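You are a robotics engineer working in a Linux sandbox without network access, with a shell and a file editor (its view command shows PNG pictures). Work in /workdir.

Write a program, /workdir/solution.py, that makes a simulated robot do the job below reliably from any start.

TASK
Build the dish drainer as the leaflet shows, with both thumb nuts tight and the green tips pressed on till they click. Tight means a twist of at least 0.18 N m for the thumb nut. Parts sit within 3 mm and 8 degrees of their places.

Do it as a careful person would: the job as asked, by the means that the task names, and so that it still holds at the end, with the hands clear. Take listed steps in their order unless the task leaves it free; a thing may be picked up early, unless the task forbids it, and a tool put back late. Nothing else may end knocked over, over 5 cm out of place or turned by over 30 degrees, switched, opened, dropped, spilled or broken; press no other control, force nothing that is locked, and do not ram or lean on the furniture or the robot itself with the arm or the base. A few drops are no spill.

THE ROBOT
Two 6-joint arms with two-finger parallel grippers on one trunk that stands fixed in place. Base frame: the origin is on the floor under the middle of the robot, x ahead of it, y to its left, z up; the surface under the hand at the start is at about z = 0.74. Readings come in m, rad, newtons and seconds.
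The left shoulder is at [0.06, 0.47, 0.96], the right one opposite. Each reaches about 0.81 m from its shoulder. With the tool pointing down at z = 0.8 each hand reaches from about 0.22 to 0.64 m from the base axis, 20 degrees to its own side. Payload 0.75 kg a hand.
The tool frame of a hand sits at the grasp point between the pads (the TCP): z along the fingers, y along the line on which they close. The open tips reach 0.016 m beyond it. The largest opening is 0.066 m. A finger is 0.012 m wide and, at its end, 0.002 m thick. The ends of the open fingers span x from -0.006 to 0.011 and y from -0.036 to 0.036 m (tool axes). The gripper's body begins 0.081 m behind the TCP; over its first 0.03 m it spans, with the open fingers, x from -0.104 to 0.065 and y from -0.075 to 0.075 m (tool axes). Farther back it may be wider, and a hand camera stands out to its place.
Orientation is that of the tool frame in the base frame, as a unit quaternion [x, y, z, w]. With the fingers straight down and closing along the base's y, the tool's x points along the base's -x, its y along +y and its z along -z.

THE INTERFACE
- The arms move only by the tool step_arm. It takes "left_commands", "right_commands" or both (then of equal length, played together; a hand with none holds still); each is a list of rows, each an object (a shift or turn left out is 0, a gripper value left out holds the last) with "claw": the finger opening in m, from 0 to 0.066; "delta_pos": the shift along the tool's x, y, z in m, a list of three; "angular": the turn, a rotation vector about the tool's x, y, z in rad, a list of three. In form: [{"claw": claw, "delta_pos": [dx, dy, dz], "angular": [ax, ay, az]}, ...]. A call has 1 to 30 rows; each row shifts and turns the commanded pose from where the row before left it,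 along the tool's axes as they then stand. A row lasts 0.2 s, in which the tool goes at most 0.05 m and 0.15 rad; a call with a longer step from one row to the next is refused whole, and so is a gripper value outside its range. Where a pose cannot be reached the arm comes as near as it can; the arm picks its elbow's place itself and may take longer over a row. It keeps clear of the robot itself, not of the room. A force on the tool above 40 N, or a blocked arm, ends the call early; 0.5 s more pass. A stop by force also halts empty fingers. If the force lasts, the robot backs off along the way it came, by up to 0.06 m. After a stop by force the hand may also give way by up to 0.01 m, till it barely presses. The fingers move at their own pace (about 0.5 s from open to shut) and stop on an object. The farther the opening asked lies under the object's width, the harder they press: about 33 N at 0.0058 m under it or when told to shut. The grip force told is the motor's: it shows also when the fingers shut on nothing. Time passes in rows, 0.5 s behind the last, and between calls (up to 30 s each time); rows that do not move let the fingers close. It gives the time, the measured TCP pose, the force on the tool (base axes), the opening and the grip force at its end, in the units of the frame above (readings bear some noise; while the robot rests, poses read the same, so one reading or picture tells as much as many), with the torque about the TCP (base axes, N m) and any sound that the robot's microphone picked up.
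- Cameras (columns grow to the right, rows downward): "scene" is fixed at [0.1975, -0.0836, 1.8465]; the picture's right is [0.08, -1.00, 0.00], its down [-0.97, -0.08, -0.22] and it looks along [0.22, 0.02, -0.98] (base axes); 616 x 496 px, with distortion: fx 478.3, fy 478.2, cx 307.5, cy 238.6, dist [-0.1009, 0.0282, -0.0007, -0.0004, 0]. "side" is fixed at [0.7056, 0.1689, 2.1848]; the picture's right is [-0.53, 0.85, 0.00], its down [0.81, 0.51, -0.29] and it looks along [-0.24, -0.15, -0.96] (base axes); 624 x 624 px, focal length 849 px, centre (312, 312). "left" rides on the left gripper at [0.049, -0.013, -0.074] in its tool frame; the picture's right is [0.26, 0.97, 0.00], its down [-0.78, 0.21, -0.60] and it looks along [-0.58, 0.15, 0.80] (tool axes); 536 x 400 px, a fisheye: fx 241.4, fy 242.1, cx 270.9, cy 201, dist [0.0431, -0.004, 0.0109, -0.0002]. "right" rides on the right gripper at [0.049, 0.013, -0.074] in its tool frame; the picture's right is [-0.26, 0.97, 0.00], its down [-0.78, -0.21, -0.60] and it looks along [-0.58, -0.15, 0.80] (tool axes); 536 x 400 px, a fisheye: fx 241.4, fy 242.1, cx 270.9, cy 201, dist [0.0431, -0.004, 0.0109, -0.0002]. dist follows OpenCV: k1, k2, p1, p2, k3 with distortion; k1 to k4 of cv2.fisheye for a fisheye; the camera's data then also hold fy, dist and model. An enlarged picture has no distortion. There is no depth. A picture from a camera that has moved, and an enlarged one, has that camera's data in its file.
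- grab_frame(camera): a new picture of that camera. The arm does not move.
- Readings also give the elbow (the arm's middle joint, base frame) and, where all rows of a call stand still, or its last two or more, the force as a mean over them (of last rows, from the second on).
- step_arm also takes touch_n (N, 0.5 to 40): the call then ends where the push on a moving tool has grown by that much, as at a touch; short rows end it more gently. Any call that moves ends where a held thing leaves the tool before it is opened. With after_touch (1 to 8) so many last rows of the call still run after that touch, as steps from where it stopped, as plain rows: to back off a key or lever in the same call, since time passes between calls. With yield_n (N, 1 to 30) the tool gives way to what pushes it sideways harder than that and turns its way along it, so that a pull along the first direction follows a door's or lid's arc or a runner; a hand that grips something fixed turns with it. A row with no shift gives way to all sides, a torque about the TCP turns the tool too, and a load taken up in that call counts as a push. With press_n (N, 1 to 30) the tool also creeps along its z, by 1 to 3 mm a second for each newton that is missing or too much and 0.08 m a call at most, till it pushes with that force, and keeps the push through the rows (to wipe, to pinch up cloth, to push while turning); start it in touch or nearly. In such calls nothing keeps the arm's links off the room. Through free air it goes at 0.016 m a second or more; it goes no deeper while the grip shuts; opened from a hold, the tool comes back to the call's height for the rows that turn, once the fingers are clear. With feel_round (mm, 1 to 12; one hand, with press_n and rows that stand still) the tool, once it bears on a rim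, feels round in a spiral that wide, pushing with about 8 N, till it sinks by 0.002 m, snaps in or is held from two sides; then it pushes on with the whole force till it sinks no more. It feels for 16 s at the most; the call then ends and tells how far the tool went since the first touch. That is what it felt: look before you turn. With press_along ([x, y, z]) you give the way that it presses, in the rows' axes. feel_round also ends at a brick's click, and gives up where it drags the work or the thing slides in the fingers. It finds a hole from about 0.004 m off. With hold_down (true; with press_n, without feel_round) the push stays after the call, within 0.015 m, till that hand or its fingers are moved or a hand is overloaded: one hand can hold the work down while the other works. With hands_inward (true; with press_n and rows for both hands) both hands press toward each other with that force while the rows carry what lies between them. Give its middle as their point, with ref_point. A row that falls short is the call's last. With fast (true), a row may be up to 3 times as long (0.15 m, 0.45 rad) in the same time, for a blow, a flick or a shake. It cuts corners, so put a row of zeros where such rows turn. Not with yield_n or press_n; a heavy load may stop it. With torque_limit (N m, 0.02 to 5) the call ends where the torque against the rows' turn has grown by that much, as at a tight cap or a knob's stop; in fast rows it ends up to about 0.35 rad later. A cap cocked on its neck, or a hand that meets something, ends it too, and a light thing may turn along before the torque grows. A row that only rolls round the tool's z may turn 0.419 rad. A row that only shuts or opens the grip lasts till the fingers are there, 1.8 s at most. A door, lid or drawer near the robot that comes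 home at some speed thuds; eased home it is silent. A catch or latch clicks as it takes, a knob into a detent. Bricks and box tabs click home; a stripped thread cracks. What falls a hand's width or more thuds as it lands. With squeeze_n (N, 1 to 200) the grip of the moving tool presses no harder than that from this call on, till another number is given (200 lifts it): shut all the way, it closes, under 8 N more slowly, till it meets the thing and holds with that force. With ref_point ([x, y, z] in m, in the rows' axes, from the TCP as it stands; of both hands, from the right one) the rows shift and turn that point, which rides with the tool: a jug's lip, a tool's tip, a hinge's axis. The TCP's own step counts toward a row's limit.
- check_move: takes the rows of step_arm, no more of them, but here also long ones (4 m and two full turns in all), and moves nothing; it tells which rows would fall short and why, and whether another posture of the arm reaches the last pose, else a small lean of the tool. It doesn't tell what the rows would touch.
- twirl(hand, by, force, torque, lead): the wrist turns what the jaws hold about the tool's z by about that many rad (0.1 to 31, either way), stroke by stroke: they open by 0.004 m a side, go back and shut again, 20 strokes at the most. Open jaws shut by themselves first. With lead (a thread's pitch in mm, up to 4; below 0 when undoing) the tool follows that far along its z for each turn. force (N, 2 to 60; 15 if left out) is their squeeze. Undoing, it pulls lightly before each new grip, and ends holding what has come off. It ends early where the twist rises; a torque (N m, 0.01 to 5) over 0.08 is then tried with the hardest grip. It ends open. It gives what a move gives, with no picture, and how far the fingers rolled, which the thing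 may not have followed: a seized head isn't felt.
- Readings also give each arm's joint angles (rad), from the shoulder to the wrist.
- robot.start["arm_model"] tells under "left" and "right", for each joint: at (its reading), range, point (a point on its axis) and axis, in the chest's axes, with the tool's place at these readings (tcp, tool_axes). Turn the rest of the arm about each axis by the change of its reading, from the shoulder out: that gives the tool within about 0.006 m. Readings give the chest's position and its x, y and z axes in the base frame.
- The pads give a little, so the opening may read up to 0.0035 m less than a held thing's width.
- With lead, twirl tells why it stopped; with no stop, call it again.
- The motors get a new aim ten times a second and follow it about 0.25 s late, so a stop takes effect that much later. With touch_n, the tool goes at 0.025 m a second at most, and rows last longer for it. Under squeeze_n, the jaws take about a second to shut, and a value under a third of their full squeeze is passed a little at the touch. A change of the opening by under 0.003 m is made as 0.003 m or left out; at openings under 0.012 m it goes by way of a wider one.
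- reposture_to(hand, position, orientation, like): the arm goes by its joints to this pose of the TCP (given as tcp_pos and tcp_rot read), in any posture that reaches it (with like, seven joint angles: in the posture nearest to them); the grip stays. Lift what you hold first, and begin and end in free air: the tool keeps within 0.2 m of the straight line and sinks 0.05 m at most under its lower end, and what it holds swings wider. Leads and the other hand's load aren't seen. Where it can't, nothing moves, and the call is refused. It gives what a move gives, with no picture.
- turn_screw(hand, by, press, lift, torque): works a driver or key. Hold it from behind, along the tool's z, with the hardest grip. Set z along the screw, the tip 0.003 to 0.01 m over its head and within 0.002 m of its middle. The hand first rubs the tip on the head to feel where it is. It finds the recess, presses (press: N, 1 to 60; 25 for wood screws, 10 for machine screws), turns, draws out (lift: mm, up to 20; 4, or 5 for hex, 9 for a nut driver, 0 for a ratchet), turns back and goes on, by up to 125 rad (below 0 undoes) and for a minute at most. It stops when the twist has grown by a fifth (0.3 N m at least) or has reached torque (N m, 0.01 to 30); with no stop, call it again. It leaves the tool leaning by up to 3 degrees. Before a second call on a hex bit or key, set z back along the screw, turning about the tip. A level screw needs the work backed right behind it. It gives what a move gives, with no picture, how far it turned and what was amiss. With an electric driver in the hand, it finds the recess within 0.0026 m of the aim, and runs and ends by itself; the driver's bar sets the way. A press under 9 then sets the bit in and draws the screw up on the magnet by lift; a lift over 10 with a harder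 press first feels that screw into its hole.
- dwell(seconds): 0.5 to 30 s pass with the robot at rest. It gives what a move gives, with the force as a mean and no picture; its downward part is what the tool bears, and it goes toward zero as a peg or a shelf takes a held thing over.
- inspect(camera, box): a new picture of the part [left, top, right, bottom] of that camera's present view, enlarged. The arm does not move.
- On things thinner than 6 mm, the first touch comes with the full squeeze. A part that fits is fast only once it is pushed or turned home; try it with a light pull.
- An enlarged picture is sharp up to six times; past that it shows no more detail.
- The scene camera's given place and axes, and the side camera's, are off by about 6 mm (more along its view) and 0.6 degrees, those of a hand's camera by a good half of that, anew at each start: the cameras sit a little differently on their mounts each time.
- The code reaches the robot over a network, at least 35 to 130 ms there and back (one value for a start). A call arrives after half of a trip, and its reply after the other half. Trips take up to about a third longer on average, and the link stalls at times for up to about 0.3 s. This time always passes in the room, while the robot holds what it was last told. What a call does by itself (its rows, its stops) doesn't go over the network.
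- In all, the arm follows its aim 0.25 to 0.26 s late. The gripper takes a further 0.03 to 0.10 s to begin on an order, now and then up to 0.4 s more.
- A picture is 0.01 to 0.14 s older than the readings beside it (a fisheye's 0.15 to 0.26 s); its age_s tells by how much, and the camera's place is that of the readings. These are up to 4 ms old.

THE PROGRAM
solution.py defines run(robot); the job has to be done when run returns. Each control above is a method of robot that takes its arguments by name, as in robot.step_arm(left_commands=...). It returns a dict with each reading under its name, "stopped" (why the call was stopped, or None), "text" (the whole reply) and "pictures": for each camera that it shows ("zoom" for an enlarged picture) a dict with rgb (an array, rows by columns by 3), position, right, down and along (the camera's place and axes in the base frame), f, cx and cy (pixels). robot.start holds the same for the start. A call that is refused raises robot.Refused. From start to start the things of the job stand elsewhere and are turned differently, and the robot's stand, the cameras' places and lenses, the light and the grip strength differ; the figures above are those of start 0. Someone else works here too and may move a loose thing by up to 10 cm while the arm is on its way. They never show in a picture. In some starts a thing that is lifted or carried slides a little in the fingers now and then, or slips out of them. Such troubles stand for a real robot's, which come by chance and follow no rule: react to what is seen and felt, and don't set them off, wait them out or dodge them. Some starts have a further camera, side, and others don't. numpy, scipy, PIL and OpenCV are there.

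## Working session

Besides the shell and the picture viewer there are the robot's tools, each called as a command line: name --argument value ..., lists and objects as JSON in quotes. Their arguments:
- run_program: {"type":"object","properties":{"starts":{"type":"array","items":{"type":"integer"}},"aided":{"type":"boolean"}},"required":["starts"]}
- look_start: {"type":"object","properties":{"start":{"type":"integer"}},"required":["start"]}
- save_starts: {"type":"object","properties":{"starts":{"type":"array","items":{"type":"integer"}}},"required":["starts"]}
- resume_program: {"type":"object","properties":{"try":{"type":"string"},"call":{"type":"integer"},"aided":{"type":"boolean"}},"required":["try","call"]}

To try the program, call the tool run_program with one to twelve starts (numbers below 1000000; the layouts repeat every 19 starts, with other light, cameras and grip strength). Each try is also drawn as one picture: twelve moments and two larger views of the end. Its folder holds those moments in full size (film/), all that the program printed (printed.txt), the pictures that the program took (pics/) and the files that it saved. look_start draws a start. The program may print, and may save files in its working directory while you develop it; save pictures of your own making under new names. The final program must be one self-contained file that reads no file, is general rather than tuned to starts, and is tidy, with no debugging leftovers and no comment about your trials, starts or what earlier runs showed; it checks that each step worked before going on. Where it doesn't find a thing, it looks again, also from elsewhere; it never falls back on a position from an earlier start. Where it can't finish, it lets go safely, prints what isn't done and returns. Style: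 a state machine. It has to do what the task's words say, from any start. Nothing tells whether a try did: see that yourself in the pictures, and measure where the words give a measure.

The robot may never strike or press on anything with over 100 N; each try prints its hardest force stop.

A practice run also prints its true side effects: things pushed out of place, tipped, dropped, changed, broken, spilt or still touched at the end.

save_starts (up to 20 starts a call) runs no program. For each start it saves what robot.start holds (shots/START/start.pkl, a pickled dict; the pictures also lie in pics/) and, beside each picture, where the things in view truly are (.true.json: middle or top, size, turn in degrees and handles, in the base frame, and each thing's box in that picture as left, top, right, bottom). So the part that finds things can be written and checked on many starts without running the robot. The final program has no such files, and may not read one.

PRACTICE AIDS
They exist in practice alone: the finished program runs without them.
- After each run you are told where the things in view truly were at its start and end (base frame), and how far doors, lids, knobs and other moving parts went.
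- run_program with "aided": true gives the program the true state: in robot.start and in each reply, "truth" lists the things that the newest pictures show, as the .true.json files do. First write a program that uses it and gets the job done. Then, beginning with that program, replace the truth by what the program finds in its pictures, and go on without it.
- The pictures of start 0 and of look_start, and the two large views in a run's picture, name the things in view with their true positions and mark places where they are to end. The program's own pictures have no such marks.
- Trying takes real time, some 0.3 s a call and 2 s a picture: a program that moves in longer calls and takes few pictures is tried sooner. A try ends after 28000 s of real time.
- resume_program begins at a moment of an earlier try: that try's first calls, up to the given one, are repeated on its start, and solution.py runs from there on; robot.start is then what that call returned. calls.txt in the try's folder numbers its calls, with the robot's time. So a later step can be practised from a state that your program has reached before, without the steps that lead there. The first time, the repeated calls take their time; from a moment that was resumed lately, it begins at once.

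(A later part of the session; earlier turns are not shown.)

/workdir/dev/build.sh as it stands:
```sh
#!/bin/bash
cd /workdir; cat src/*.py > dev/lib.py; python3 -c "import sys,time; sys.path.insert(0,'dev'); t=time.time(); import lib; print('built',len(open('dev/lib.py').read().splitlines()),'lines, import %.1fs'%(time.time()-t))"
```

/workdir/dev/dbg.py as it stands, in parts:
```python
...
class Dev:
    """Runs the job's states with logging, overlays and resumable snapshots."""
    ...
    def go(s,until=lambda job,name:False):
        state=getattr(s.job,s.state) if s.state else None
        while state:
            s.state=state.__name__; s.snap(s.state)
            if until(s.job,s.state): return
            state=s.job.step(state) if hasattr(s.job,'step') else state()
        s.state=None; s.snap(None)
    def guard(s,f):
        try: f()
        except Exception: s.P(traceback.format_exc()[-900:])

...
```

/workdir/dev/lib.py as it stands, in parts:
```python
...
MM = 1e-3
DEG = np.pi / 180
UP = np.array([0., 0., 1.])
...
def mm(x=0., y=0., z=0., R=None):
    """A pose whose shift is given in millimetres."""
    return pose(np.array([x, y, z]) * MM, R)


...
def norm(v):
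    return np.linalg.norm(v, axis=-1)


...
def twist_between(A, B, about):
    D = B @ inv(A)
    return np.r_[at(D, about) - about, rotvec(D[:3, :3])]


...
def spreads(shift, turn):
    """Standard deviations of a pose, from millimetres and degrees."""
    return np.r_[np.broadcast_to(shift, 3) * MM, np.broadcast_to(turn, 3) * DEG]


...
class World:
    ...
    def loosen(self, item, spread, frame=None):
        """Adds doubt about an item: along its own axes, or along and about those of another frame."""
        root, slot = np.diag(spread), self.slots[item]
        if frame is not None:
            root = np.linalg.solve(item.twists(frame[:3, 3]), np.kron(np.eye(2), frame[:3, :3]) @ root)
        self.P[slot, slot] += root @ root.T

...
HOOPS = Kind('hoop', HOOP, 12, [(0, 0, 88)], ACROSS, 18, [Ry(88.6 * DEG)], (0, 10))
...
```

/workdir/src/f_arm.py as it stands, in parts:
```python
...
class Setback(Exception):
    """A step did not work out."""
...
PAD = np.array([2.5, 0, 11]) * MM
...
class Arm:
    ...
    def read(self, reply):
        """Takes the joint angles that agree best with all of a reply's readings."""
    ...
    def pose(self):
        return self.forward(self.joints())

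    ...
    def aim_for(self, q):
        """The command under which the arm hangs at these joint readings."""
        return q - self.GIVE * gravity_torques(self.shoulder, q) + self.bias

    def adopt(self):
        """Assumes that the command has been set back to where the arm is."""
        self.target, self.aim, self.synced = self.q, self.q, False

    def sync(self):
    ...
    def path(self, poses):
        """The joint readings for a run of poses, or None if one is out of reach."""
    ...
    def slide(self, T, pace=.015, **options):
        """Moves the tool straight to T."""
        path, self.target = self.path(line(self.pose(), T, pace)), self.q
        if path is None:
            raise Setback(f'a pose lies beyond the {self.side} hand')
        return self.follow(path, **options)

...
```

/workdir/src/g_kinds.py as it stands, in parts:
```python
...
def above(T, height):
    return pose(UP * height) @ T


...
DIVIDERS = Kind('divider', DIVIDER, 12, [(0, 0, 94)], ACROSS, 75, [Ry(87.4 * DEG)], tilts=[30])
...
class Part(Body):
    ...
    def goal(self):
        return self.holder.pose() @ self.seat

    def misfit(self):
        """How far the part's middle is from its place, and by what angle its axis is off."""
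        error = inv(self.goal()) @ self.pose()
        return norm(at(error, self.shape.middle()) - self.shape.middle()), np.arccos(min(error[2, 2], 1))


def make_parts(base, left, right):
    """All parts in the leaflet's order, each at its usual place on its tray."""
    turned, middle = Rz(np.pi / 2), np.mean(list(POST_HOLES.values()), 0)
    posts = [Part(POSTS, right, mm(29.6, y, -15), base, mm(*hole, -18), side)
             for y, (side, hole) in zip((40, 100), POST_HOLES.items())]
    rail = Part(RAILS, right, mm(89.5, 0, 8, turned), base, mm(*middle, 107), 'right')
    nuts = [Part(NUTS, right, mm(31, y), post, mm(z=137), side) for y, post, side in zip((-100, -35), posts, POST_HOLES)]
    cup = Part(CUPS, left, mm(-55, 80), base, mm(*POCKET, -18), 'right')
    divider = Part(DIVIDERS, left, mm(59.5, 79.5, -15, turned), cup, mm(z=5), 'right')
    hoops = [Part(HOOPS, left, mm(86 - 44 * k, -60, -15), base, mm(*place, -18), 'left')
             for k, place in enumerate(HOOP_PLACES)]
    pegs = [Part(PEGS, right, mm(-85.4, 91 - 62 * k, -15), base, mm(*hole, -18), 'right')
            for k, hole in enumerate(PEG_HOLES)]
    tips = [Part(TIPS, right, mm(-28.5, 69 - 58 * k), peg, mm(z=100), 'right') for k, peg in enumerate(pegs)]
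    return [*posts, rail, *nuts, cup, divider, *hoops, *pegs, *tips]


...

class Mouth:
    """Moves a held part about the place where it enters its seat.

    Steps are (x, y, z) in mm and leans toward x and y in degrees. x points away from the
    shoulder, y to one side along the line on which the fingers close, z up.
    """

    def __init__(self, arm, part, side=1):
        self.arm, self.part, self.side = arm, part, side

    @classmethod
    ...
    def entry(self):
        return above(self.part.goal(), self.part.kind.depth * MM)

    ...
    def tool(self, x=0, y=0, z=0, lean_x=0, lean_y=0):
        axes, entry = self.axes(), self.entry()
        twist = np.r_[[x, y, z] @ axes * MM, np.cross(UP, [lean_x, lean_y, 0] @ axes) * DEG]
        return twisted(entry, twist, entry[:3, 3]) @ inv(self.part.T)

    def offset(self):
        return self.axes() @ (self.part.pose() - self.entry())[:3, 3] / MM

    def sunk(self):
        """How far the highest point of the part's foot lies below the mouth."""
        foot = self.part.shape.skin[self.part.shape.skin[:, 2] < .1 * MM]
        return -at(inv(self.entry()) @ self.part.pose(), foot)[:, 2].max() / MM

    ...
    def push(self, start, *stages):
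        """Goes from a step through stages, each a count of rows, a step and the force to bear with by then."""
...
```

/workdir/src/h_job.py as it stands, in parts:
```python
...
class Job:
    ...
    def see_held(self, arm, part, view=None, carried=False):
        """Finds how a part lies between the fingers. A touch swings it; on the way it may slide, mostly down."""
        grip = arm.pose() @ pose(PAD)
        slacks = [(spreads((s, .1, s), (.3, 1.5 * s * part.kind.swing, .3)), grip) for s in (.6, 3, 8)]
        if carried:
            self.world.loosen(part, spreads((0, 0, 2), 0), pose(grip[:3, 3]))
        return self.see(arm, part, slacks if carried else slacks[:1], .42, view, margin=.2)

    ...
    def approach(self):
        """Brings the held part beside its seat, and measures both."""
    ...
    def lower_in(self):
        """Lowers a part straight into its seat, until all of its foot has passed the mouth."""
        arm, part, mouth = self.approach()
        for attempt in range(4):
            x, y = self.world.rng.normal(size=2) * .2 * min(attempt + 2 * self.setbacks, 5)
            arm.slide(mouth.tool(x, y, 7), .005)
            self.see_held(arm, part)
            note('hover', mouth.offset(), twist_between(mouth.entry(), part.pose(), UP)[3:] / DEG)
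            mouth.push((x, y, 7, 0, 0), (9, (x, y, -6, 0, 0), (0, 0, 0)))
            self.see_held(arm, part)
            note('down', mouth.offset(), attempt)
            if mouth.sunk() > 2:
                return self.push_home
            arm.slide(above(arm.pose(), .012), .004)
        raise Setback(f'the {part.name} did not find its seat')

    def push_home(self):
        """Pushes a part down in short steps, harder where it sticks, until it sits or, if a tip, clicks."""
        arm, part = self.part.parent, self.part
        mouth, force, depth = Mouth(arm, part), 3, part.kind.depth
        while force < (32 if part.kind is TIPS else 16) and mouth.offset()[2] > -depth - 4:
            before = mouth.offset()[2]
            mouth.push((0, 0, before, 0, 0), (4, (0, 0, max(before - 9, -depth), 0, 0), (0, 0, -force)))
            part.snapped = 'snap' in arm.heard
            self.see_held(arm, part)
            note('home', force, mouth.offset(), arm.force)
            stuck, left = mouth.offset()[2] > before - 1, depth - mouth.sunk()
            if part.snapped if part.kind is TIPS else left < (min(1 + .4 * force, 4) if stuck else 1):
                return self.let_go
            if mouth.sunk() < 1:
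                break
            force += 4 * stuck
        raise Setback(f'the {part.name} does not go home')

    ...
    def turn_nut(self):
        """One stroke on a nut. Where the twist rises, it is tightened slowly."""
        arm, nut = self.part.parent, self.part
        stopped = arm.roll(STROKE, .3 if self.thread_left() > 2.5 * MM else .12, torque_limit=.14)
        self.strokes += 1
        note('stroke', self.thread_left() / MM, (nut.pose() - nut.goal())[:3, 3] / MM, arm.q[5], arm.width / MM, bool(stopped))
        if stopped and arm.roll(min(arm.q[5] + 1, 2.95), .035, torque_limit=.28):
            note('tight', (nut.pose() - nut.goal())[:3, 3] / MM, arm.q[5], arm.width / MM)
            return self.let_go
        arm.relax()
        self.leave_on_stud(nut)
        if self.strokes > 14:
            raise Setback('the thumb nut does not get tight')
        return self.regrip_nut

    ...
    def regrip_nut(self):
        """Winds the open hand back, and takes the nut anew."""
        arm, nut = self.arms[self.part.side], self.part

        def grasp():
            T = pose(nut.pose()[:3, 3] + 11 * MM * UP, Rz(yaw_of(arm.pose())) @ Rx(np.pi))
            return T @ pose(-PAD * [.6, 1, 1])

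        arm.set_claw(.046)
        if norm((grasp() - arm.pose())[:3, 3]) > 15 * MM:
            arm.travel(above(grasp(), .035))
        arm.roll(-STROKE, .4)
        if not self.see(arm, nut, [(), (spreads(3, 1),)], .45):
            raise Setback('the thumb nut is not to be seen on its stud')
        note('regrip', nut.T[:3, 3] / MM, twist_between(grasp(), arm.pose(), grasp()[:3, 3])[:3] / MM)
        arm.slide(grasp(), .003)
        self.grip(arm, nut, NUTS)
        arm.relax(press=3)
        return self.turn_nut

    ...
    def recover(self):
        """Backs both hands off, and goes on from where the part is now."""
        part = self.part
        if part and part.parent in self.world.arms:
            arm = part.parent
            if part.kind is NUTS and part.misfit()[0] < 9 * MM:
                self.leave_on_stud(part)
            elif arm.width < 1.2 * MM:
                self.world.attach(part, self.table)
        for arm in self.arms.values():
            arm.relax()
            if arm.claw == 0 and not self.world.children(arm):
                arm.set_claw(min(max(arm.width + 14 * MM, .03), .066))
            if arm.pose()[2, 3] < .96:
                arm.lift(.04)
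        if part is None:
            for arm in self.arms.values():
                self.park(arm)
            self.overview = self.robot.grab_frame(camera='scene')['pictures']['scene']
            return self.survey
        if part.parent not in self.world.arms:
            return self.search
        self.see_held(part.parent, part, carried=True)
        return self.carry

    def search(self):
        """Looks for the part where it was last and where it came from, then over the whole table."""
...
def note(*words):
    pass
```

```bash
cd /workdir; rm -rf dev/src_033; cp -r src dev/src_033; python3 - <<'E'
import re
def sub(f,a,b):
    s=open(f).read(); assert s.count(a)==1,(f,a,s.count(a)); open(f,'w').write(s.replace(a,b))
A='src/f_arm.py'; K='src/g_kinds.py'; J='src/h_job.py'
sub(A,'''        """Assumes that the command has been set back to where the arm is."""
        self.target, self.aim, self.synced = self.q, self.q, False
''','''        """After a stop the command is not known. Takes the one under which the arm would hang where it is."""
        self.target, self.aim, self.synced = self.q, self.aim_for(self.q), False
''')
sub(J,'''            note('tight', (nut.pose() - nut.goal())[:3, 3] / MM, arm.q[5], arm.width / MM)
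''','''            note('tight', (nut.pose() - nut.goal())[:3, 3] / MM, arm.q[5], arm.width / MM)
            arm.slide(above(arm.pose(), -(3 + min(3 * self.setbacks, 9)) * MM), .002)
            note('pressed', (nut.pose() - nut.goal())[:3, 3] / MM, arm.force)
''')
sub(J,'''        if norm((grasp() - arm.pose())[:3, 3]) > 15 * MM:''','''        if not arm.synced or norm((grasp() - arm.pose())[:3, 3]) > 15 * MM:''')
sub(J,'''        """Lowers a part straight into its seat, until all of its foot has passed the mouth."""
        arm, part, mouth = self.approach()
        for attempt in range(4):
            x, y = self.world.rng.normal(size=2) * .2 * min(attempt + 2 * self.setbacks, 5)
            arm.slide(mouth.tool(x, y, 7), .005)
            self.see_held(arm, part)
            note('hover', mouth.offset(), twist_between(mouth.entry(), part.pose(), UP)[3:] / DEG)
            mouth.push((x, y, 7, 0, 0), (9, (x, y, -6, 0, 0), (0, 0, 0)))
            self.see_held(arm, part)
            note('down', mouth.offset(), attempt)
            if mouth.sunk() > 2:
                return self.push_home
            arm.slide(above(arm.pose(), .012), .004)
''','''        """Lowers a part into its seat, until all of its foot has passed the mouth."""
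        arm, part, mouth = self.approach()
        hover, *stages = CORNER_FIRST if part.kind is DIVIDERS else STRAIGHT
        for attempt in range(4):
            mouth.scatter[:2] = self.world.rng.normal(size=2) * .2 * min(attempt + 2 * self.setbacks, 5)
            arm.slide(mouth.tool(*hover), .005)
            self.see_held(arm, part)
            note('hover', mouth.offset(), twist_between(mouth.entry(), part.pose(), UP)[3:] / DEG)
            mouth.push(hover, *stages)
            self.see_held(arm, part)
            note('down', mouth.offset(), twist_between(mouth.entry(), part.pose(), UP)[3:] / DEG, attempt)
            if mouth.sunk() > 2 and part.misfit()[1] * part.kind.swing < 6 * DEG:
                return self.push_home
            arm.slide(above(arm.pose(), .012 - stages[-1][1][2] * MM / 2), .004)
''')
sub(K,'''        self.arm, self.part, self.side = arm, part, side
''','''        self.arm, self.part, self.side, self.scatter = arm, part, side, np.zeros(3)
''')
sub(K,'''        twist = np.r_[[x, y, z] @ axes * MM,''','''        twist = np.r_[(self.scatter + [x, y, z]) @ axes * MM,''')
sub(K,'''class Mouth:
''','''# Ways into a seat: the step to hover at, then the stages of Mouth.push.
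STRAIGHT = (0, 0, 7, 0, 0), (9, (0, 0, -6, 0, 0), (0, 0, 0))
CORNER_FIRST = ((3, 0, 13, -11, 0), (6, (3, 0, .5, -11, 0), (0, 0, 0)), (5, (-2.5, 0, .5, -11, 0), (0, 0, 0)),
                (12, (-2, 0, -4, 0, 0), (0, 0, 0)), (4, (-1.5, 0, -12, 0, 0), (0, 0, 0)))


class Mouth:
''')
sub(J,'''        mouth, force, depth = Mouth(arm, part), 3, part.kind.depth
''','''        mouth, force, depth, held = Mouth(arm, part), 3, part.kind.depth, part.T
''')
sub(J,'''            if mouth.sunk() < 1:
                break
''','''            if mouth.sunk() < 1 or norm(twist_between(held, part.T, PAD)[3:]) * part.kind.swing > 13 * DEG:
                break
''')
sub(J,'''        self.see_held(part.parent, part, carried=True)
        return self.carry

    def search''','''        self.world.loosen(part, spreads((2, 0, 2), (0, 6 * part.kind.swing, 0)), part.parent.pose() @ pose(PAD))
        if not self.see_held(part.parent, part, carried=True):
            raise Setback(f'the {part.name} is not to be seen between the fingers')
        return self.carry

    def search''')
sub(K,"cup, mm(z=5), 'right')","cup, mm(z=5), 'right')")
E
dev/build.sh; for s in 20 22 26 27 29 30 31 33 36 37 19 21; do echo $s $(grep -m1 "== call.*start_nut" runs/033_start$s/out.txt | cut -d' ' -f4) $(grep "== call.*start_nut" runs/033_start$s/out.txt | sed -n 2p | cut -d' ' -f4) $(grep -m1 "== call.*lower_in divider" runs/033_start$s/out.txt | cut -d' ' -f4); done; python3 - <<'E'
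import json,glob
# true end state of the divider and cup is in the run's reply only; list what the film folder holds
print(sorted(glob.glob('/workdir/runs/033_start20/film/*'))[:20])
E
```

```text
built 1685 lines, import 0.4s
20 142 226 364
22 149 233 367
26 152 236 369
27 146 230
29 157 241
30 147 231 365
31 147 231 366
33 152 236 370
36 169 253 386
37 160 244 399
19 146 230 382
21 149 236 370
['/workdir/runs/033_start20/film/00_0s.png', '/workdir/runs/033_start20/film/01_44s.png', '/workdir/runs/033_start20/film/02_98s.png', '/workdir/runs/033_start20/film/03_149s.png', '/workdir/runs/033_start20/film/04_209s.png', '/workdir/runs/033_start20/film/05_295s.png', '/workdir/runs/033_start20/film/06_454s.png', '/workdir/runs/033_start20/film/07_623s.png', '/workdir/runs/033_start20/film/08_770s.png', '/workdir/runs/033_start20/film/09_900s.png', '/workdir/runs/033_start20/film/10_1111s.png', '/workdir/runs/033_start20/film/11_1236s.png']
```

```bash
cd /workdir; sed -i 's/arm.slide(above(arm.pose(), .012 - stages\[-1\]\[1\]\[2\] \* MM \/ 2), .004)/arm.slide(above(arm.pose(), .012), .004)/' src/h_job.py; dev/build.sh; cat > solution.py <<'E'
import sys; sys.path.insert(0,'/workdir/dev')
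from dbg import *
def run(robot):
    d=Dev(robot); d.guard(lambda: d.go(lambda job,name: job.part is not None and job.part.kind is HOOPS))
E
```

```text
built 1685 lines, import 0.4s
```

run_program --starts '[27,29,33,23,24,25,28,32,34,35,38,39]'

```text
start 27: the program ran to its end; ended at 713 s after 395 calls; force stops 0; side effects: none; picture: runs/034_start27/film.png
truly, at the start (base frame, m): dish drainer base middle [0.45, -0.046, 0.752], turned -83.0 degrees; plate hoop middle [0.418, 0.365, 0.793], turned -90.0 degrees; plate hoop middle [0.418, 0.321, 0.793], turned -90.0 degrees; plate hoop middle [0.418, 0.277, 0.793], turned -90.0 degrees; plate hoop middle [0.418, 0.233, 0.793], turned -90.0 degrees; plate hoop middle [0.418, 0.189, 0.793], turned -90.0 degrees; bottle peg middle [0.383, -0.28, 0.801], turned -90.0 degrees; bottle peg middle [0.445, -0.28, 0.801], turned -90.0 degrees; bottle peg middle [0.507, -0.28, 0.801], turned -90.0 degrees; bottle peg middle [0.569, -0.28, 0.801], turned -90.0 degrees; rail post middle [0.578, -0.395, 0.818], turned -90.0 degrees; rail post middle [0.518, -0.395, 0.818], turned -90.0 degrees; cloth rail middle [0.478, -0.455, 0.774], turned 0.0 degrees; cutlery cup middle [0.558, 0.33, 0.8], turned -90.0 degrees; cup divider middle [0.555, 0.215, 0.795], turned 0.0 degrees; peg tip middle [0.373, -0.337, 0.771], turned -90.0 degrees
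truly, at the end (base frame, m): dish drainer base middle [0.359, -0.028, 0.752], turned -91.0 degrees; plate hoop middle [0.418, 0.365, 0.793], turned -90.0 degrees; plate hoop middle [0.418, 0.321, 0.793], turned -90.0 degrees; plate hoop middle [0.418, 0.277, 0.793], turned -90.0 degrees; plate hoop middle [0.418, 0.233, 0.793], turned -90.0 degrees; plate hoop middle [0.418, 0.189, 0.793], turned -90.0 degrees; bottle peg middle [0.383, -0.28, 0.801], turned -90.0 degrees; bottle peg middle [0.445, -0.28, 0.801], turned -90.0 degrees; bottle peg middle [0.507, -0.28, 0.801], turned -90.0 degrees; bottle peg middle [0.569, -0.28, 0.801], turned -90.0 degrees; rail post middle [0.444, -0.064, 0.82], turned -4.0 degrees; rail post middle [0.446, 0.121, 0.82], turned 87.0 degrees; cloth rail middle [0.446, 0.028, 0.878], turned 89.0 degrees; cutlery cup middle [0.424, -0.144, 0.787], turned -91.0 degrees; cup divider middle [0.423, -0.143, 0.802], turned -91.0 degrees; peg tip middle [0.373, -0.337, 0.771], turned -90.0 degrees

start 29: the program ran to its end; ended at 754 s after 413 calls; force stops 0; side effects: none; picture: runs/034_start29/film.png
truly, at the start (base frame, m): dish drainer base middle [0.449, -0.042, 0.752], turned -93.0 degrees; plate hoop middle [0.37, 0.366, 0.793], turned -83.0 degrees; plate hoop middle [0.375, 0.323, 0.793], turned -83.0 degrees; plate hoop middle [0.381, 0.279, 0.793], turned -83.0 degrees; plate hoop middle [0.386, 0.235, 0.793], turned -83.0 degrees; plate hoop middle [0.392, 0.192, 0.793], turned -83.0 degrees; bottle peg middle [0.34, -0.305, 0.801], turned -90.0 degrees; bottle peg middle [0.402, -0.305, 0.801], turned -90.0 degrees; bottle peg middle [0.464, -0.305, 0.801], turned -90.0 degrees; bottle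 peg middle [0.526, -0.304, 0.801], turned -90.0 degrees; rail post middle [0.536, -0.419, 0.818], turned -90.0 degrees; rail post middle [0.476, -0.419, 0.818], turned -90.0 degrees; cloth rail middle [0.436, -0.48, 0.774], turned 0.0 degrees; cutlery cup middle [0.513, 0.349, 0.8], turned -83.0 degrees; cup divider middle [0.524, 0.234, 0.795], turned 7.0 degrees; peg tip middle [0.331, -0.362, 0.771], turned -90.0 degrees
truly, at the end (base frame, m): dish drainer base middle [0.362, -0.031, 0.752], turned -93.0 degrees; plate hoop middle [0.37, 0.366, 0.793], turned -83.0 degrees; plate hoop middle [0.375, 0.323, 0.793], turned -83.0 degrees; plate hoop middle [0.381, 0.279, 0.793], turned -83.0 degrees; plate hoop middle [0.386, 0.235, 0.793], turned -83.0 degrees; plate hoop middle [0.392, 0.192, 0.793], turned -83.0 degrees; bottle peg middle [0.34, -0.305, 0.801], turned -90.0 degrees; bottle peg middle [0.402, -0.305, 0.801], turned -90.0 degrees; bottle peg middle [0.464, -0.305, 0.801], turned -90.0 degrees; bottle peg middle [0.526, -0.304, 0.801], turned -90.0 degrees; rail post middle [0.445, -0.07, 0.82], turned -7.0 degrees; rail post middle [0.454, 0.115, 0.82], turned 84.0 degrees; cloth rail middle [0.45, 0.023, 0.878], turned 87.0 degrees; cutlery cup middle [0.421, -0.149, 0.787], turned -93.0 degrees; cup divider middle [0.421, -0.149, 0.802], turned -93.0 degrees; peg tip middle [0.331, -0.362, 0.771], turned -90.0 degrees

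start 33: the program ran to its end; ended at 757 s after 407 calls; force stops 0; side effects: none; picture: runs/034_start33/film.png
truly, at the start (base frame, m): dish drainer base middle [0.481, 0.002, 0.752], turned -97.0 degrees; plate hoop middle [0.476, 0.426, 0.793], turned -92.0 degrees; plate hoop middle [0.474, 0.382, 0.793], turned -92.0 degrees; plate hoop middle [0.473, 0.338, 0.793], turned -92.0 degrees; plate hoop middle [0.471, 0.294, 0.793], turned -92.0 degrees; plate hoop middle [0.47, 0.25, 0.793], turned -92.0 degrees; bottle peg middle [0.438, -0.239, 0.801], turned -89.0 degrees; bottle peg middle [0.5, -0.237, 0.801], turned -89.0 degrees; bottle peg middle [0.562, -0.236, 0.801], turned -89.0 degrees; bottle peg middle [0.624, -0.234, 0.801], turned -89.0 degrees; rail post middle [0.636, -0.349, 0.818], turned -89.0 degrees; rail post middle [0.576, -0.35, 0.818], turned -89.0 degrees; cloth rail middle [0.538, -0.411, 0.774], turned 1.0 degrees; cutlery cup middle [0.615, 0.386, 0.8], turned -92.0 degrees; cup divider middle [0.608, 0.271, 0.795], turned -2.0 degrees; peg tip middle [0.43, -0.296, 0.771], turned -89.0 degrees
truly, at the end (base frame, m): dish drainer base middle [0.364, 0.0, 0.752], turned -103.0 degrees; plate hoop middle [0.476, 0.426, 0.793], turned -92.0 degrees; plate hoop middle [0.474, 0.382, 0.793], turned -92.0 degrees; plate hoop middle [0.473, 0.338, 0.793], turned -92.0 degrees; plate hoop middle [0.471, 0.294, 0.793], turned -92.0 degrees; plate hoop middle [0.47, 0.25, 0.793], turned -92.0 degrees; bottle peg middle [0.438, -0.239, 0.801], turned -89.0 degrees; bottle peg middle [0.5, -0.237, 0.801], turned -89.0 degrees; bottle peg middle [0.562, -0.236, 0.801], turned -89.0 degrees; bottle peg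 middle [0.624, -0.234, 0.801], turned -89.0 degrees; rail post middle [0.439, -0.053, 0.82], turned -16.0 degrees; rail post middle [0.48, 0.128, 0.82], turned 74.0 degrees; cloth rail middle [0.461, 0.038, 0.878], turned 77.0 degrees; cutlery cup middle [0.403, -0.127, 0.787], turned -102.0 degrees; cup divider middle [0.403, -0.127, 0.802], turned -102.0 degrees; peg tip middle [0.43, -0.296, 0.771], turned -89.0 degrees
Setback in fetch: the thumb nut is not where it was

start 23: the program ran to its end; ended at 771 s after 421 calls; force stops 0; side effects: none; picture: runs/034_start23/film.png
truly, at the start (base frame, m): dish drainer base middle [0.448, 0.014, 0.752], turned -93.0 degrees; plate hoop middle [0.383, 0.415, 0.793], turned -90.0 degrees; plate hoop middle [0.383, 0.371, 0.793], turned -90.0 degrees; plate hoop middle [0.383, 0.327, 0.793], turned -90.0 degrees; plate hoop middle [0.382, 0.283, 0.793], turned -90.0 degrees; plate hoop middle [0.382, 0.239, 0.793], turned -90.0 degrees; bottle peg middle [0.315, -0.242, 0.801], turned -88.0 degrees; bottle peg middle [0.377, -0.24, 0.801], turned -88.0 degrees; bottle peg middle [0.439, -0.238, 0.801], turned -88.0 degrees; bottle peg middle [0.501, -0.235, 0.801], turned -88.0 degrees; rail post middle [0.514, -0.35, 0.818], turned -88.0 degrees; rail post middle [0.454, -0.352, 0.818], turned -88.0 degrees; cloth rail middle [0.416, -0.414, 0.774], turned 2.0 degrees; cutlery cup middle [0.523, 0.38, 0.8], turned -90.0 degrees; cup divider middle [0.519, 0.265, 0.795], turned 0.0 degrees; peg tip middle [0.307, -0.3, 0.771], turned -88.0 degrees
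truly, at the end (base frame, m): dish drainer base middle [0.361, -0.004, 0.752], turned -102.0 degrees; plate hoop middle [0.383, 0.415, 0.793], turned -90.0 degrees; plate hoop middle [0.383, 0.371, 0.793], turned -90.0 degrees; plate hoop middle [0.383, 0.327, 0.793], turned -90.0 degrees; plate hoop middle [0.383, 0.283, 0.793], turned -90.0 degrees; plate hoop middle [0.382, 0.239, 0.793], turned -90.0 degrees; bottle peg middle [0.315, -0.242, 0.801], turned -88.0 degrees; bottle peg middle [0.377, -0.24, 0.801], turned -88.0 degrees; bottle peg middle [0.439, -0.238, 0.801], turned -88.0 degrees; bottle peg middle [0.501, -0.235, 0.801], turned -88.0 degrees; rail post middle [0.436, -0.056, 0.82], turned -16.0 degrees; rail post middle [0.475, 0.125, 0.82], turned 75.0 degrees; cloth rail middle [0.456, 0.035, 0.878], turned 78.0 degrees; cutlery cup middle [0.402, -0.13, 0.787], turned -102.0 degrees; cup divider middle [0.402, -0.129, 0.802], turned -102.0 degrees; peg tip middle [0.307, -0.3, 0.771], turned -88.0 degrees
Setback in fetch: the thumb nut is not where it was
Setback in fetch: the fingers missed the divider

start 24: the program ran to its end; ended at 729 s after 399 calls; force stops 0; side effects: none; picture: runs/034_start24/film.png
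truly, at the start (base frame, m): dish drainer base middle [0.45, 0.0, 0.752], turned -95.0 degrees; plate hoop middle [0.368, 0.415, 0.793], turned -90.0 degrees; plate hoop middle [0.368, 0.371, 0.793], turned -90.0 degrees; plate hoop middle [0.368, 0.327, 0.793], turned -90.0 degrees; plate hoop middle [0.368, 0.283, 0.793], turned -90.0 degrees; plate hoop middle [0.368, 0.239, 0.793], turned -90.0 degrees; bottle peg middle [0.333, -0.25, 0.801], turned -89.0 degrees; bottle peg middle [0.395, -0.25, 0.801], turned -89.0 degrees; bottle peg middle [0.457, -0.249, 0.801], turned -89.0 degrees; bottle peg middle [0.519, -0.248, 0.801], turned -89.0 degrees; rail post middle [0.53, -0.363, 0.818], turned -89.0 degrees; rail post middle [0.47, -0.364, 0.818], turned -89.0 degrees; cloth rail middle [0.431, -0.424, 0.774], turned 1.0 degrees; cutlery cup middle [0.508, 0.38, 0.8], turned -90.0 degrees; cup divider middle [0.505, 0.265, 0.795], turned 0.0 degrees; peg tip middle [0.324, -0.308, 0.771], turned -89.0 degrees
truly, at the end (base frame, m): dish drainer base middle [0.362, -0.009, 0.752], turned -104.0 degrees; plate hoop middle [0.368, 0.415, 0.793], turned -90.0 degrees; plate hoop middle [0.368, 0.371, 0.793], turned -90.0 degrees; plate hoop middle [0.368, 0.327, 0.793], turned -90.0 degrees; plate hoop middle [0.368, 0.283, 0.793], turned -90.0 degrees; plate hoop middle [0.368, 0.239, 0.793], turned -90.0 degrees; bottle peg middle [0.333, -0.25, 0.801], turned -89.0 degrees; bottle peg middle [0.395, -0.25, 0.801], turned -89.0 degrees; bottle peg middle [0.457, -0.249, 0.801], turned -89.0 degrees; bottle peg middle [0.519, -0.248, 0.801], turned -89.0 degrees; rail post middle [0.436, -0.064, 0.82], turned -17.0 degrees; rail post middle [0.481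, 0.116, 0.82], turned 73.0 degrees; cloth rail middle [0.458, 0.027, 0.878], turned 76.0 degrees; cutlery cup middle [0.398, -0.137, 0.787], turned -104.0 degrees; cup divider middle [0.398, -0.137, 0.802], turned -104.0 degrees; peg tip middle [0.324, -0.308, 0.771], turned -89.0 degrees

start 25: the program ran to its end; ended at 823 s after 467 calls; force stops 0; side effects: none; picture: runs/034_start25/film.png
truly, at the start (base frame, m): dish drainer base middle [0.443, -0.111, 0.752], turned -89.0 degrees; plate hoop middle [0.418, 0.319, 0.793], turned -87.0 degrees; plate hoop middle [0.42, 0.275, 0.793], turned -87.0 degrees; plate hoop middle [0.423, 0.231, 0.793], turned -87.0 degrees; plate hoop middle [0.425, 0.187, 0.793], turned -87.0 degrees; plate hoop middle [0.428, 0.143, 0.793], turned -87.0 degrees; bottle peg middle [0.377, -0.343, 0.801], turned -87.0 degrees; bottle peg middle [0.439, -0.34, 0.801], turned -87.0 degrees; bottle peg middle [0.501, -0.336, 0.801], turned -87.0 degrees; bottle peg middle [0.562, -0.333, 0.801], turned -87.0 degrees; rail post middle [0.578, -0.447, 0.818], turned -87.0 degrees; rail post middle [0.518, -0.45, 0.818], turned -87.0 degrees; cloth rail middle [0.481, -0.512, 0.774], turned 3.0 degrees; cutlery cup middle [0.56, 0.292, 0.8], turned -87.0 degrees; cup divider middle [0.563, 0.177, 0.795], turned 3.0 degrees; peg tip middle [0.37, -0.401, 0.771], turned -87.0 degrees
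truly, at the end (base frame, m): dish drainer base middle [0.367, -0.074, 0.752], turned -89.0 degrees; plate hoop middle [0.418, 0.319, 0.793], turned -87.0 degrees; plate hoop middle [0.42, 0.275, 0.793], turned -87.0 degrees; plate hoop middle [0.423, 0.231, 0.793], turned -87.0 degrees; plate hoop middle [0.425, 0.187, 0.793], turned -87.0 degrees; plate hoop middle [0.428, 0.143, 0.793], turned -87.0 degrees; bottle peg middle [0.377, -0.343, 0.801], turned -87.0 degrees; bottle peg middle [0.439, -0.34, 0.801], turned -87.0 degrees; bottle peg middle [0.501, -0.336, 0.801], turned -87.0 degrees; bottle peg middle [0.562, -0.333, 0.801], turned -87.0 degrees; rail post middle [0.453, -0.107, 0.82], turned -91.0 degrees; rail post middle [0.448, 0.079, 0.82], turned -1.0 degrees; cloth rail middle [0.451, -0.013, 0.878], turned 91.0 degrees; cutlery cup middle [0.435, -0.188, 0.787], turned -89.0 degrees; cup divider middle [0.435, -0.187, 0.802], turned -89.0 degrees; peg tip middle [0.37, -0.401, 0.771], turned -87.0 degrees
Setback in push_home: the divider does not go home
Setback in push_home: the divider does not go home

start 28: the program ran to its end; ended at 750 s after 421 calls; force stops 0; side effects: none; picture: runs/034_start28/film.png
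truly, at the start (base frame, m): dish drainer base middle [0.416, 0.001, 0.752], turned -93.0 degrees; plate hoop middle [0.393, 0.428, 0.793], turned -98.0 degrees; plate hoop middle [0.387, 0.384, 0.793], turned -98.0 degrees; plate hoop middle [0.38, 0.34, 0.793], turned -98.0 degrees; plate hoop middle [0.374, 0.297, 0.793], turned -98.0 degrees; plate hoop middle [0.367, 0.253, 0.793], turned -98.0 degrees; bottle peg middle [0.311, -0.251, 0.801], turned -90.0 degrees; bottle peg middle [0.373, -0.251, 0.801], turned -90.0 degrees; bottle peg middle [0.435, -0.251, 0.801], turned -90.0 degrees; bottle peg middle [0.497, -0.251, 0.801], turned -90.0 degrees; rail post middle [0.506, -0.366, 0.818], turned -90.0 degrees; rail post middle [0.446, -0.366, 0.818], turned -90.0 degrees; cloth rail middle [0.406, -0.426, 0.774], turned 0.0 degrees; cutlery cup middle [0.527, 0.372, 0.8], turned -98.0 degrees; cup divider middle [0.507, 0.259, 0.795], turned -8.0 degrees; peg tip middle [0.301, -0.308, 0.771], turned -90.0 degrees
truly, at the end (base frame, m): dish drainer base middle [0.369, -0.02, 0.752], turned -99.0 degrees; plate hoop middle [0.393, 0.428, 0.793], turned -98.0 degrees; plate hoop middle [0.387, 0.384, 0.793], turned -98.0 degrees; plate hoop middle [0.38, 0.34, 0.793], turned -98.0 degrees; plate hoop middle [0.374, 0.297, 0.793], turned -98.0 degrees; plate hoop middle [0.367, 0.253, 0.793], turned -98.0 degrees; bottle peg middle [0.311, -0.251, 0.801], turned -90.0 degrees; bottle peg middle [0.373, -0.251, 0.801], turned -90.0 degrees; bottle peg middle [0.435, -0.251, 0.801], turned -90.0 degrees; bottle peg middle [0.497, -0.251, 0.801], turned -90.0 degrees; rail post middle [0.447, -0.068, 0.82], turned -13.0 degrees; rail post middle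 [0.477, 0.115, 0.82], turned 78.0 degrees; cloth rail middle [0.463, 0.023, 0.878], turned 81.0 degrees; cutlery cup middle [0.415, -0.144, 0.787], turned -99.0 degrees; cup divider middle [0.416, -0.144, 0.802], turned -99.0 degrees; peg tip middle [0.301, -0.308, 0.771], turned -90.0 degrees
Setback in fetch: the fingers missed the cup

start 32: the program ran to its end; ended at 802 s after 468 calls; force stops 0; side effects: none; picture: runs/034_start32/film.png
truly, at the start (base frame, m): dish drainer base middle [0.436, 0.008, 0.752], turned -93.0 degrees; plate hoop middle [0.368, 0.415, 0.793], turned -90.0 degrees; plate hoop middle [0.368, 0.371, 0.793], turned -90.0 degrees; plate hoop middle [0.368, 0.327, 0.793], turned -90.0 degrees; plate hoop middle [0.368, 0.283, 0.793], turned -90.0 degrees; plate hoop middle [0.368, 0.239, 0.793], turned -90.0 degrees; bottle peg middle [0.329, -0.238, 0.801], turned -97.0 degrees; bottle peg middle [0.391, -0.245, 0.801], turned -97.0 degrees; bottle peg middle [0.452, -0.253, 0.801], turned -97.0 degrees; bottle peg middle [0.514, -0.26, 0.801], turned -97.0 degrees; rail post middle [0.509, -0.375, 0.818], turned -97.0 degrees; rail post middle [0.45, -0.368, 0.818], turned -97.0 degrees; cloth rail middle [0.403, -0.423, 0.774], turned -7.0 degrees; cutlery cup middle [0.508, 0.38, 0.8], turned -90.0 degrees; cup divider middle [0.505, 0.265, 0.795], turned 0.0 degrees; peg tip middle [0.312, -0.294, 0.771], turned -97.0 degrees
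truly, at the end (base frame, m): dish drainer base middle [0.362, -0.019, 0.752], turned -96.0 degrees; plate hoop middle [0.368, 0.415, 0.793], turned -90.0 degrees; plate hoop middle [0.368, 0.371, 0.793], turned -90.0 degrees; plate hoop middle [0.368, 0.327, 0.793], turned -90.0 degrees; plate hoop middle [0.368, 0.283, 0.793], turned -90.0 degrees; plate hoop middle [0.368, 0.239, 0.793], turned -90.0 degrees; bottle peg middle [0.329, -0.238, 0.801], turned -97.0 degrees; bottle peg middle [0.391, -0.245, 0.801], turned -97.0 degrees; bottle peg middle [0.452, -0.253, 0.801], turned -97.0 degrees; bottle peg middle [0.514, -0.26, 0.801], turned -97.0 degrees; rail post middle [0.443, -0.063, 0.82], turned -9.0 degrees; rail post middle [0.463, 0.121, 0.82], turned 81.0 degrees; cloth rail middle [0.454, 0.028, 0.878], turned 84.0 degrees; cutlery cup middle [0.416, -0.14, 0.787], turned -96.0 degrees; cup divider middle [0.416, -0.14, 0.802], turned -96.0 degrees; peg tip middle [0.312, -0.294, 0.771], turned -97.0 degrees
Setback in lower_in: the rail did not find its seat
Setback in lower_in: a pose lies beyond the right hand
Setback in lower_in: a pose lies beyond the right hand
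Setback in lower_in: a pose lies beyond the right hand
Setback in lower_in: a pose lies beyond the right hand

start 34: the program ran to its end; ended at 743 s after 412 calls; force stops 0; side effects: none; picture: runs/034_start34/film.png
truly, at the start (base frame, m): dish drainer base middle [0.517, -0.037, 0.752], turned -88.0 degrees; plate hoop middle [0.418, 0.365, 0.793], turned -90.0 degrees; plate hoop middle [0.418, 0.321, 0.793], turned -90.0 degrees; plate hoop middle [0.418, 0.277, 0.793], turned -90.0 degrees; plate hoop middle [0.418, 0.233, 0.793], turned -90.0 degrees; plate hoop middle [0.418, 0.189, 0.793], turned -90.0 degrees; bottle peg middle [0.374, -0.288, 0.801], turned -88.0 degrees; bottle peg middle [0.436, -0.286, 0.801], turned -88.0 degrees; bottle peg middle [0.498, -0.284, 0.801], turned -88.0 degrees; bottle peg middle [0.56, -0.282, 0.801], turned -88.0 degrees; rail post middle [0.572, -0.397, 0.818], turned -88.0 degrees; rail post middle [0.512, -0.399, 0.818], turned -88.0 degrees; cloth rail middle [0.474, -0.46, 0.774], turned 2.0 degrees; cutlery cup middle [0.558, 0.33, 0.8], turned -90.0 degrees; cup divider middle [0.555, 0.215, 0.795], turned 0.0 degrees; peg tip middle [0.365, -0.345, 0.771], turned -88.0 degrees
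truly, at the end (base frame, m): dish drainer base middle [0.361, -0.028, 0.752], turned -92.0 degrees; plate hoop middle [0.418, 0.365, 0.793], turned -90.0 degrees; plate hoop middle [0.418, 0.321, 0.793], turned -90.0 degrees; plate hoop middle [0.418, 0.277, 0.793], turned -90.0 degrees; plate hoop middle [0.418, 0.233, 0.793], turned -90.0 degrees; plate hoop middle [0.418, 0.189, 0.793], turned -90.0 degrees; bottle peg middle [0.374, -0.288, 0.801], turned -88.0 degrees; bottle peg middle [0.436, -0.286, 0.801], turned -88.0 degrees; bottle peg middle [0.498, -0.284, 0.801], turned -88.0 degrees; bottle peg middle [0.56, -0.282, 0.801], turned -88.0 degrees; rail post middle [0.445, -0.066, 0.82], turned -6.0 degrees; rail post middle [0.451, 0.119, 0.82], turned 85.0 degrees; cloth rail middle [0.449, 0.028, 0.878], turned 88.0 degrees; cutlery cup middle [0.423, -0.144, 0.787], turned -92.0 degrees; cup divider middle [0.423, -0.144, 0.802], turned -92.0 degrees; peg tip middle [0.365, -0.345, 0.771], turned -88.0 degrees
Setback in fetch: the fingers missed the divider

start 35: the program ran to its end; ended at 719 s after 386 calls; force stops 0; side effects: none; picture: runs/034_start35/film.png
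truly, at the start (base frame, m): dish drainer base middle [0.402, 0.003, 0.752], turned -97.0 degrees; plate hoop middle [0.368, 0.415, 0.793], turned -90.0 degrees; plate hoop middle [0.368, 0.371, 0.793], turned -90.0 degrees; plate hoop middle [0.368, 0.327, 0.793], turned -90.0 degrees; plate hoop middle [0.368, 0.283, 0.793], turned -90.0 degrees; plate hoop middle [0.368, 0.239, 0.793], turned -90.0 degrees; bottle peg middle [0.328, -0.24, 0.801], turned -90.0 degrees; bottle peg middle [0.39, -0.24, 0.801], turned -90.0 degrees; bottle peg middle [0.452, -0.239, 0.801], turned -90.0 degrees; bottle peg middle [0.514, -0.239, 0.801], turned -90.0 degrees; rail post middle [0.524, -0.354, 0.818], turned -90.0 degrees; rail post middle [0.464, -0.354, 0.818], turned -90.0 degrees; cloth rail middle [0.425, -0.414, 0.774], turned 0.0 degrees; cutlery cup middle [0.508, 0.38, 0.8], turned -90.0 degrees; cup divider middle [0.505, 0.265, 0.795], turned 0.0 degrees; peg tip middle [0.319, -0.297, 0.771], turned -90.0 degrees
truly, at the end (base frame, m): dish drainer base middle [0.364, -0.012, 0.752], turned -104.0 degrees; plate hoop middle [0.368, 0.415, 0.793], turned -90.0 degrees; plate hoop middle [0.368, 0.371, 0.793], turned -90.0 degrees; plate hoop middle [0.368, 0.327, 0.793], turned -90.0 degrees; plate hoop middle [0.368, 0.283, 0.793], turned -90.0 degrees; plate hoop middle [0.368, 0.239, 0.793], turned -90.0 degrees; bottle peg middle [0.328, -0.24, 0.801], turned -90.0 degrees; bottle peg middle [0.39, -0.24, 0.801], turned -90.0 degrees; bottle peg middle [0.452, -0.239, 0.801], turned -90.0 degrees; bottle peg middle [0.514, -0.239, 0.801], turned -90.0 degrees; rail post middle [0.438, -0.067, 0.82], turned -17.0 degrees; rail post middle [0.482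, 0.114, 0.82], turned 73.0 degrees; cloth rail middle [0.461, 0.023, 0.878], turned 76.0 degrees; cutlery cup middle [0.401, -0.139, 0.787], turned -104.0 degrees; cup divider middle [0.401, -0.139, 0.802], turned -103.0 degrees; peg tip middle [0.319, -0.297, 0.771], turned -90.0 degrees

start 38: the program ran to its end; ended at 730 s after 400 calls; force stops 0; side effects: none; picture: runs/034_start38/film.png
truly, at the start (base frame, m): dish drainer base middle [0.457, 0.007, 0.752], turned -87.0 degrees; plate hoop middle [0.418, 0.415, 0.793], turned -90.0 degrees; plate hoop middle [0.418, 0.371, 0.793], turned -90.0 degrees; plate hoop middle [0.418, 0.327, 0.793], turned -90.0 degrees; plate hoop middle [0.418, 0.283, 0.793], turned -90.0 degrees; plate hoop middle [0.418, 0.239, 0.793], turned -90.0 degrees; bottle peg middle [0.354, -0.245, 0.801], turned -88.0 degrees; bottle peg middle [0.416, -0.243, 0.801], turned -88.0 degrees; bottle peg middle [0.478, -0.24, 0.801], turned -88.0 degrees; bottle peg middle [0.54, -0.238, 0.801], turned -88.0 degrees; rail post middle [0.553, -0.352, 0.818], turned -88.0 degrees; rail post middle [0.493, -0.355, 0.818], turned -88.0 degrees; cloth rail middle [0.456, -0.416, 0.774], turned 2.0 degrees; cutlery cup middle [0.558, 0.38, 0.8], turned -90.0 degrees; cup divider middle [0.555, 0.265, 0.795], turned 0.0 degrees; peg tip middle [0.346, -0.303, 0.771], turned -88.0 degrees
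truly, at the end (base frame, m): dish drainer base middle [0.367, -0.006, 0.752], turned -103.0 degrees; plate hoop middle [0.418, 0.415, 0.793], turned -90.0 degrees; plate hoop middle [0.418, 0.371, 0.793], turned -90.0 degrees; plate hoop middle [0.418, 0.327, 0.793], turned -90.0 degrees; plate hoop middle [0.418, 0.283, 0.793], turned -90.0 degrees; plate hoop middle [0.418, 0.239, 0.793], turned -90.0 degrees; bottle peg middle [0.354, -0.245, 0.801], turned -88.0 degrees; bottle peg middle [0.416, -0.243, 0.801], turned -88.0 degrees; bottle peg middle [0.478, -0.24, 0.801], turned -88.0 degrees; bottle peg middle [0.54, -0.238, 0.801], turned -88.0 degrees; rail post middle [0.442, -0.06, 0.82], turned -17.0 degrees; rail post middle [0.483, 0.121, 0.82], turned 74.0 degrees; cloth rail middle [0.463, 0.031, 0.878], turned 77.0 degrees; cutlery cup middle [0.405, -0.133, 0.787], turned -103.0 degrees; cup divider middle [0.405, -0.133, 0.802], turned -103.0 degrees; peg tip middle [0.346, -0.303, 0.771], turned -88.0 degrees

start 39: the program ran to its end; ended at 722 s after 395 calls; force stops 0; side effects: none; picture: runs/034_start39/film.png
truly, at the start (base frame, m): dish drainer base middle [0.4, 0.015, 0.752], turned -92.0 degrees; plate hoop middle [0.368, 0.415, 0.793], turned -90.0 degrees; plate hoop middle [0.368, 0.371, 0.793], turned -90.0 degrees; plate hoop middle [0.368, 0.327, 0.793], turned -90.0 degrees; plate hoop middle [0.368, 0.283, 0.793], turned -90.0 degrees; plate hoop middle [0.368, 0.239, 0.793], turned -90.0 degrees; bottle peg middle [0.335, -0.248, 0.801], turned -90.0 degrees; bottle peg middle [0.397, -0.248, 0.801], turned -90.0 degrees; bottle peg middle [0.459, -0.248, 0.801], turned -90.0 degrees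; bottle peg middle [0.521, -0.247, 0.801], turned -90.0 degrees; rail post middle [0.53, -0.362, 0.818], turned -90.0 degrees; rail post middle [0.47, -0.363, 0.818], turned -90.0 degrees; cloth rail middle [0.43, -0.423, 0.774], turned 0.0 degrees; cutlery cup middle [0.508, 0.38, 0.8], turned -90.0 degrees; cup divider middle [0.505, 0.265, 0.795], turned 0.0 degrees; peg tip middle [0.325, -0.305, 0.771], turned -90.0 degrees
truly, at the end (base frame, m): dish drainer base middle [0.37, -0.014, 0.752], turned -99.0 degrees; plate hoop middle [0.368, 0.415, 0.793], turned -90.0 degrees; plate hoop middle [0.368, 0.371, 0.793], turned -90.0 degrees; plate hoop middle [0.368, 0.327, 0.793], turned -90.0 degrees; plate hoop middle [0.368, 0.283, 0.793], turned -90.0 degrees; plate hoop middle [0.368, 0.239, 0.793], turned -90.0 degrees; bottle peg middle [0.335, -0.248, 0.801], turned -90.0 degrees; bottle peg middle [0.397, -0.248, 0.801], turned -90.0 degrees; bottle peg middle [0.459, -0.248, 0.801], turned -90.0 degrees; bottle peg middle [0.521, -0.247, 0.801], turned -90.0 degrees; rail post middle [0.448, -0.062, 0.82], turned -12.0 degrees; rail post middle [0.476, 0.122, 0.82], turned 79.0 degrees; cloth rail middle [0.463, 0.03, 0.878], turned 81.0 degrees; cutlery cup middle [0.417, -0.138, 0.787], turned -99.0 degrees; cup divider middle [0.417, -0.138, 0.802], turned -99.0 degrees; peg tip middle [0.325, -0.305, 0.771], turned -90.0 degrees
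```

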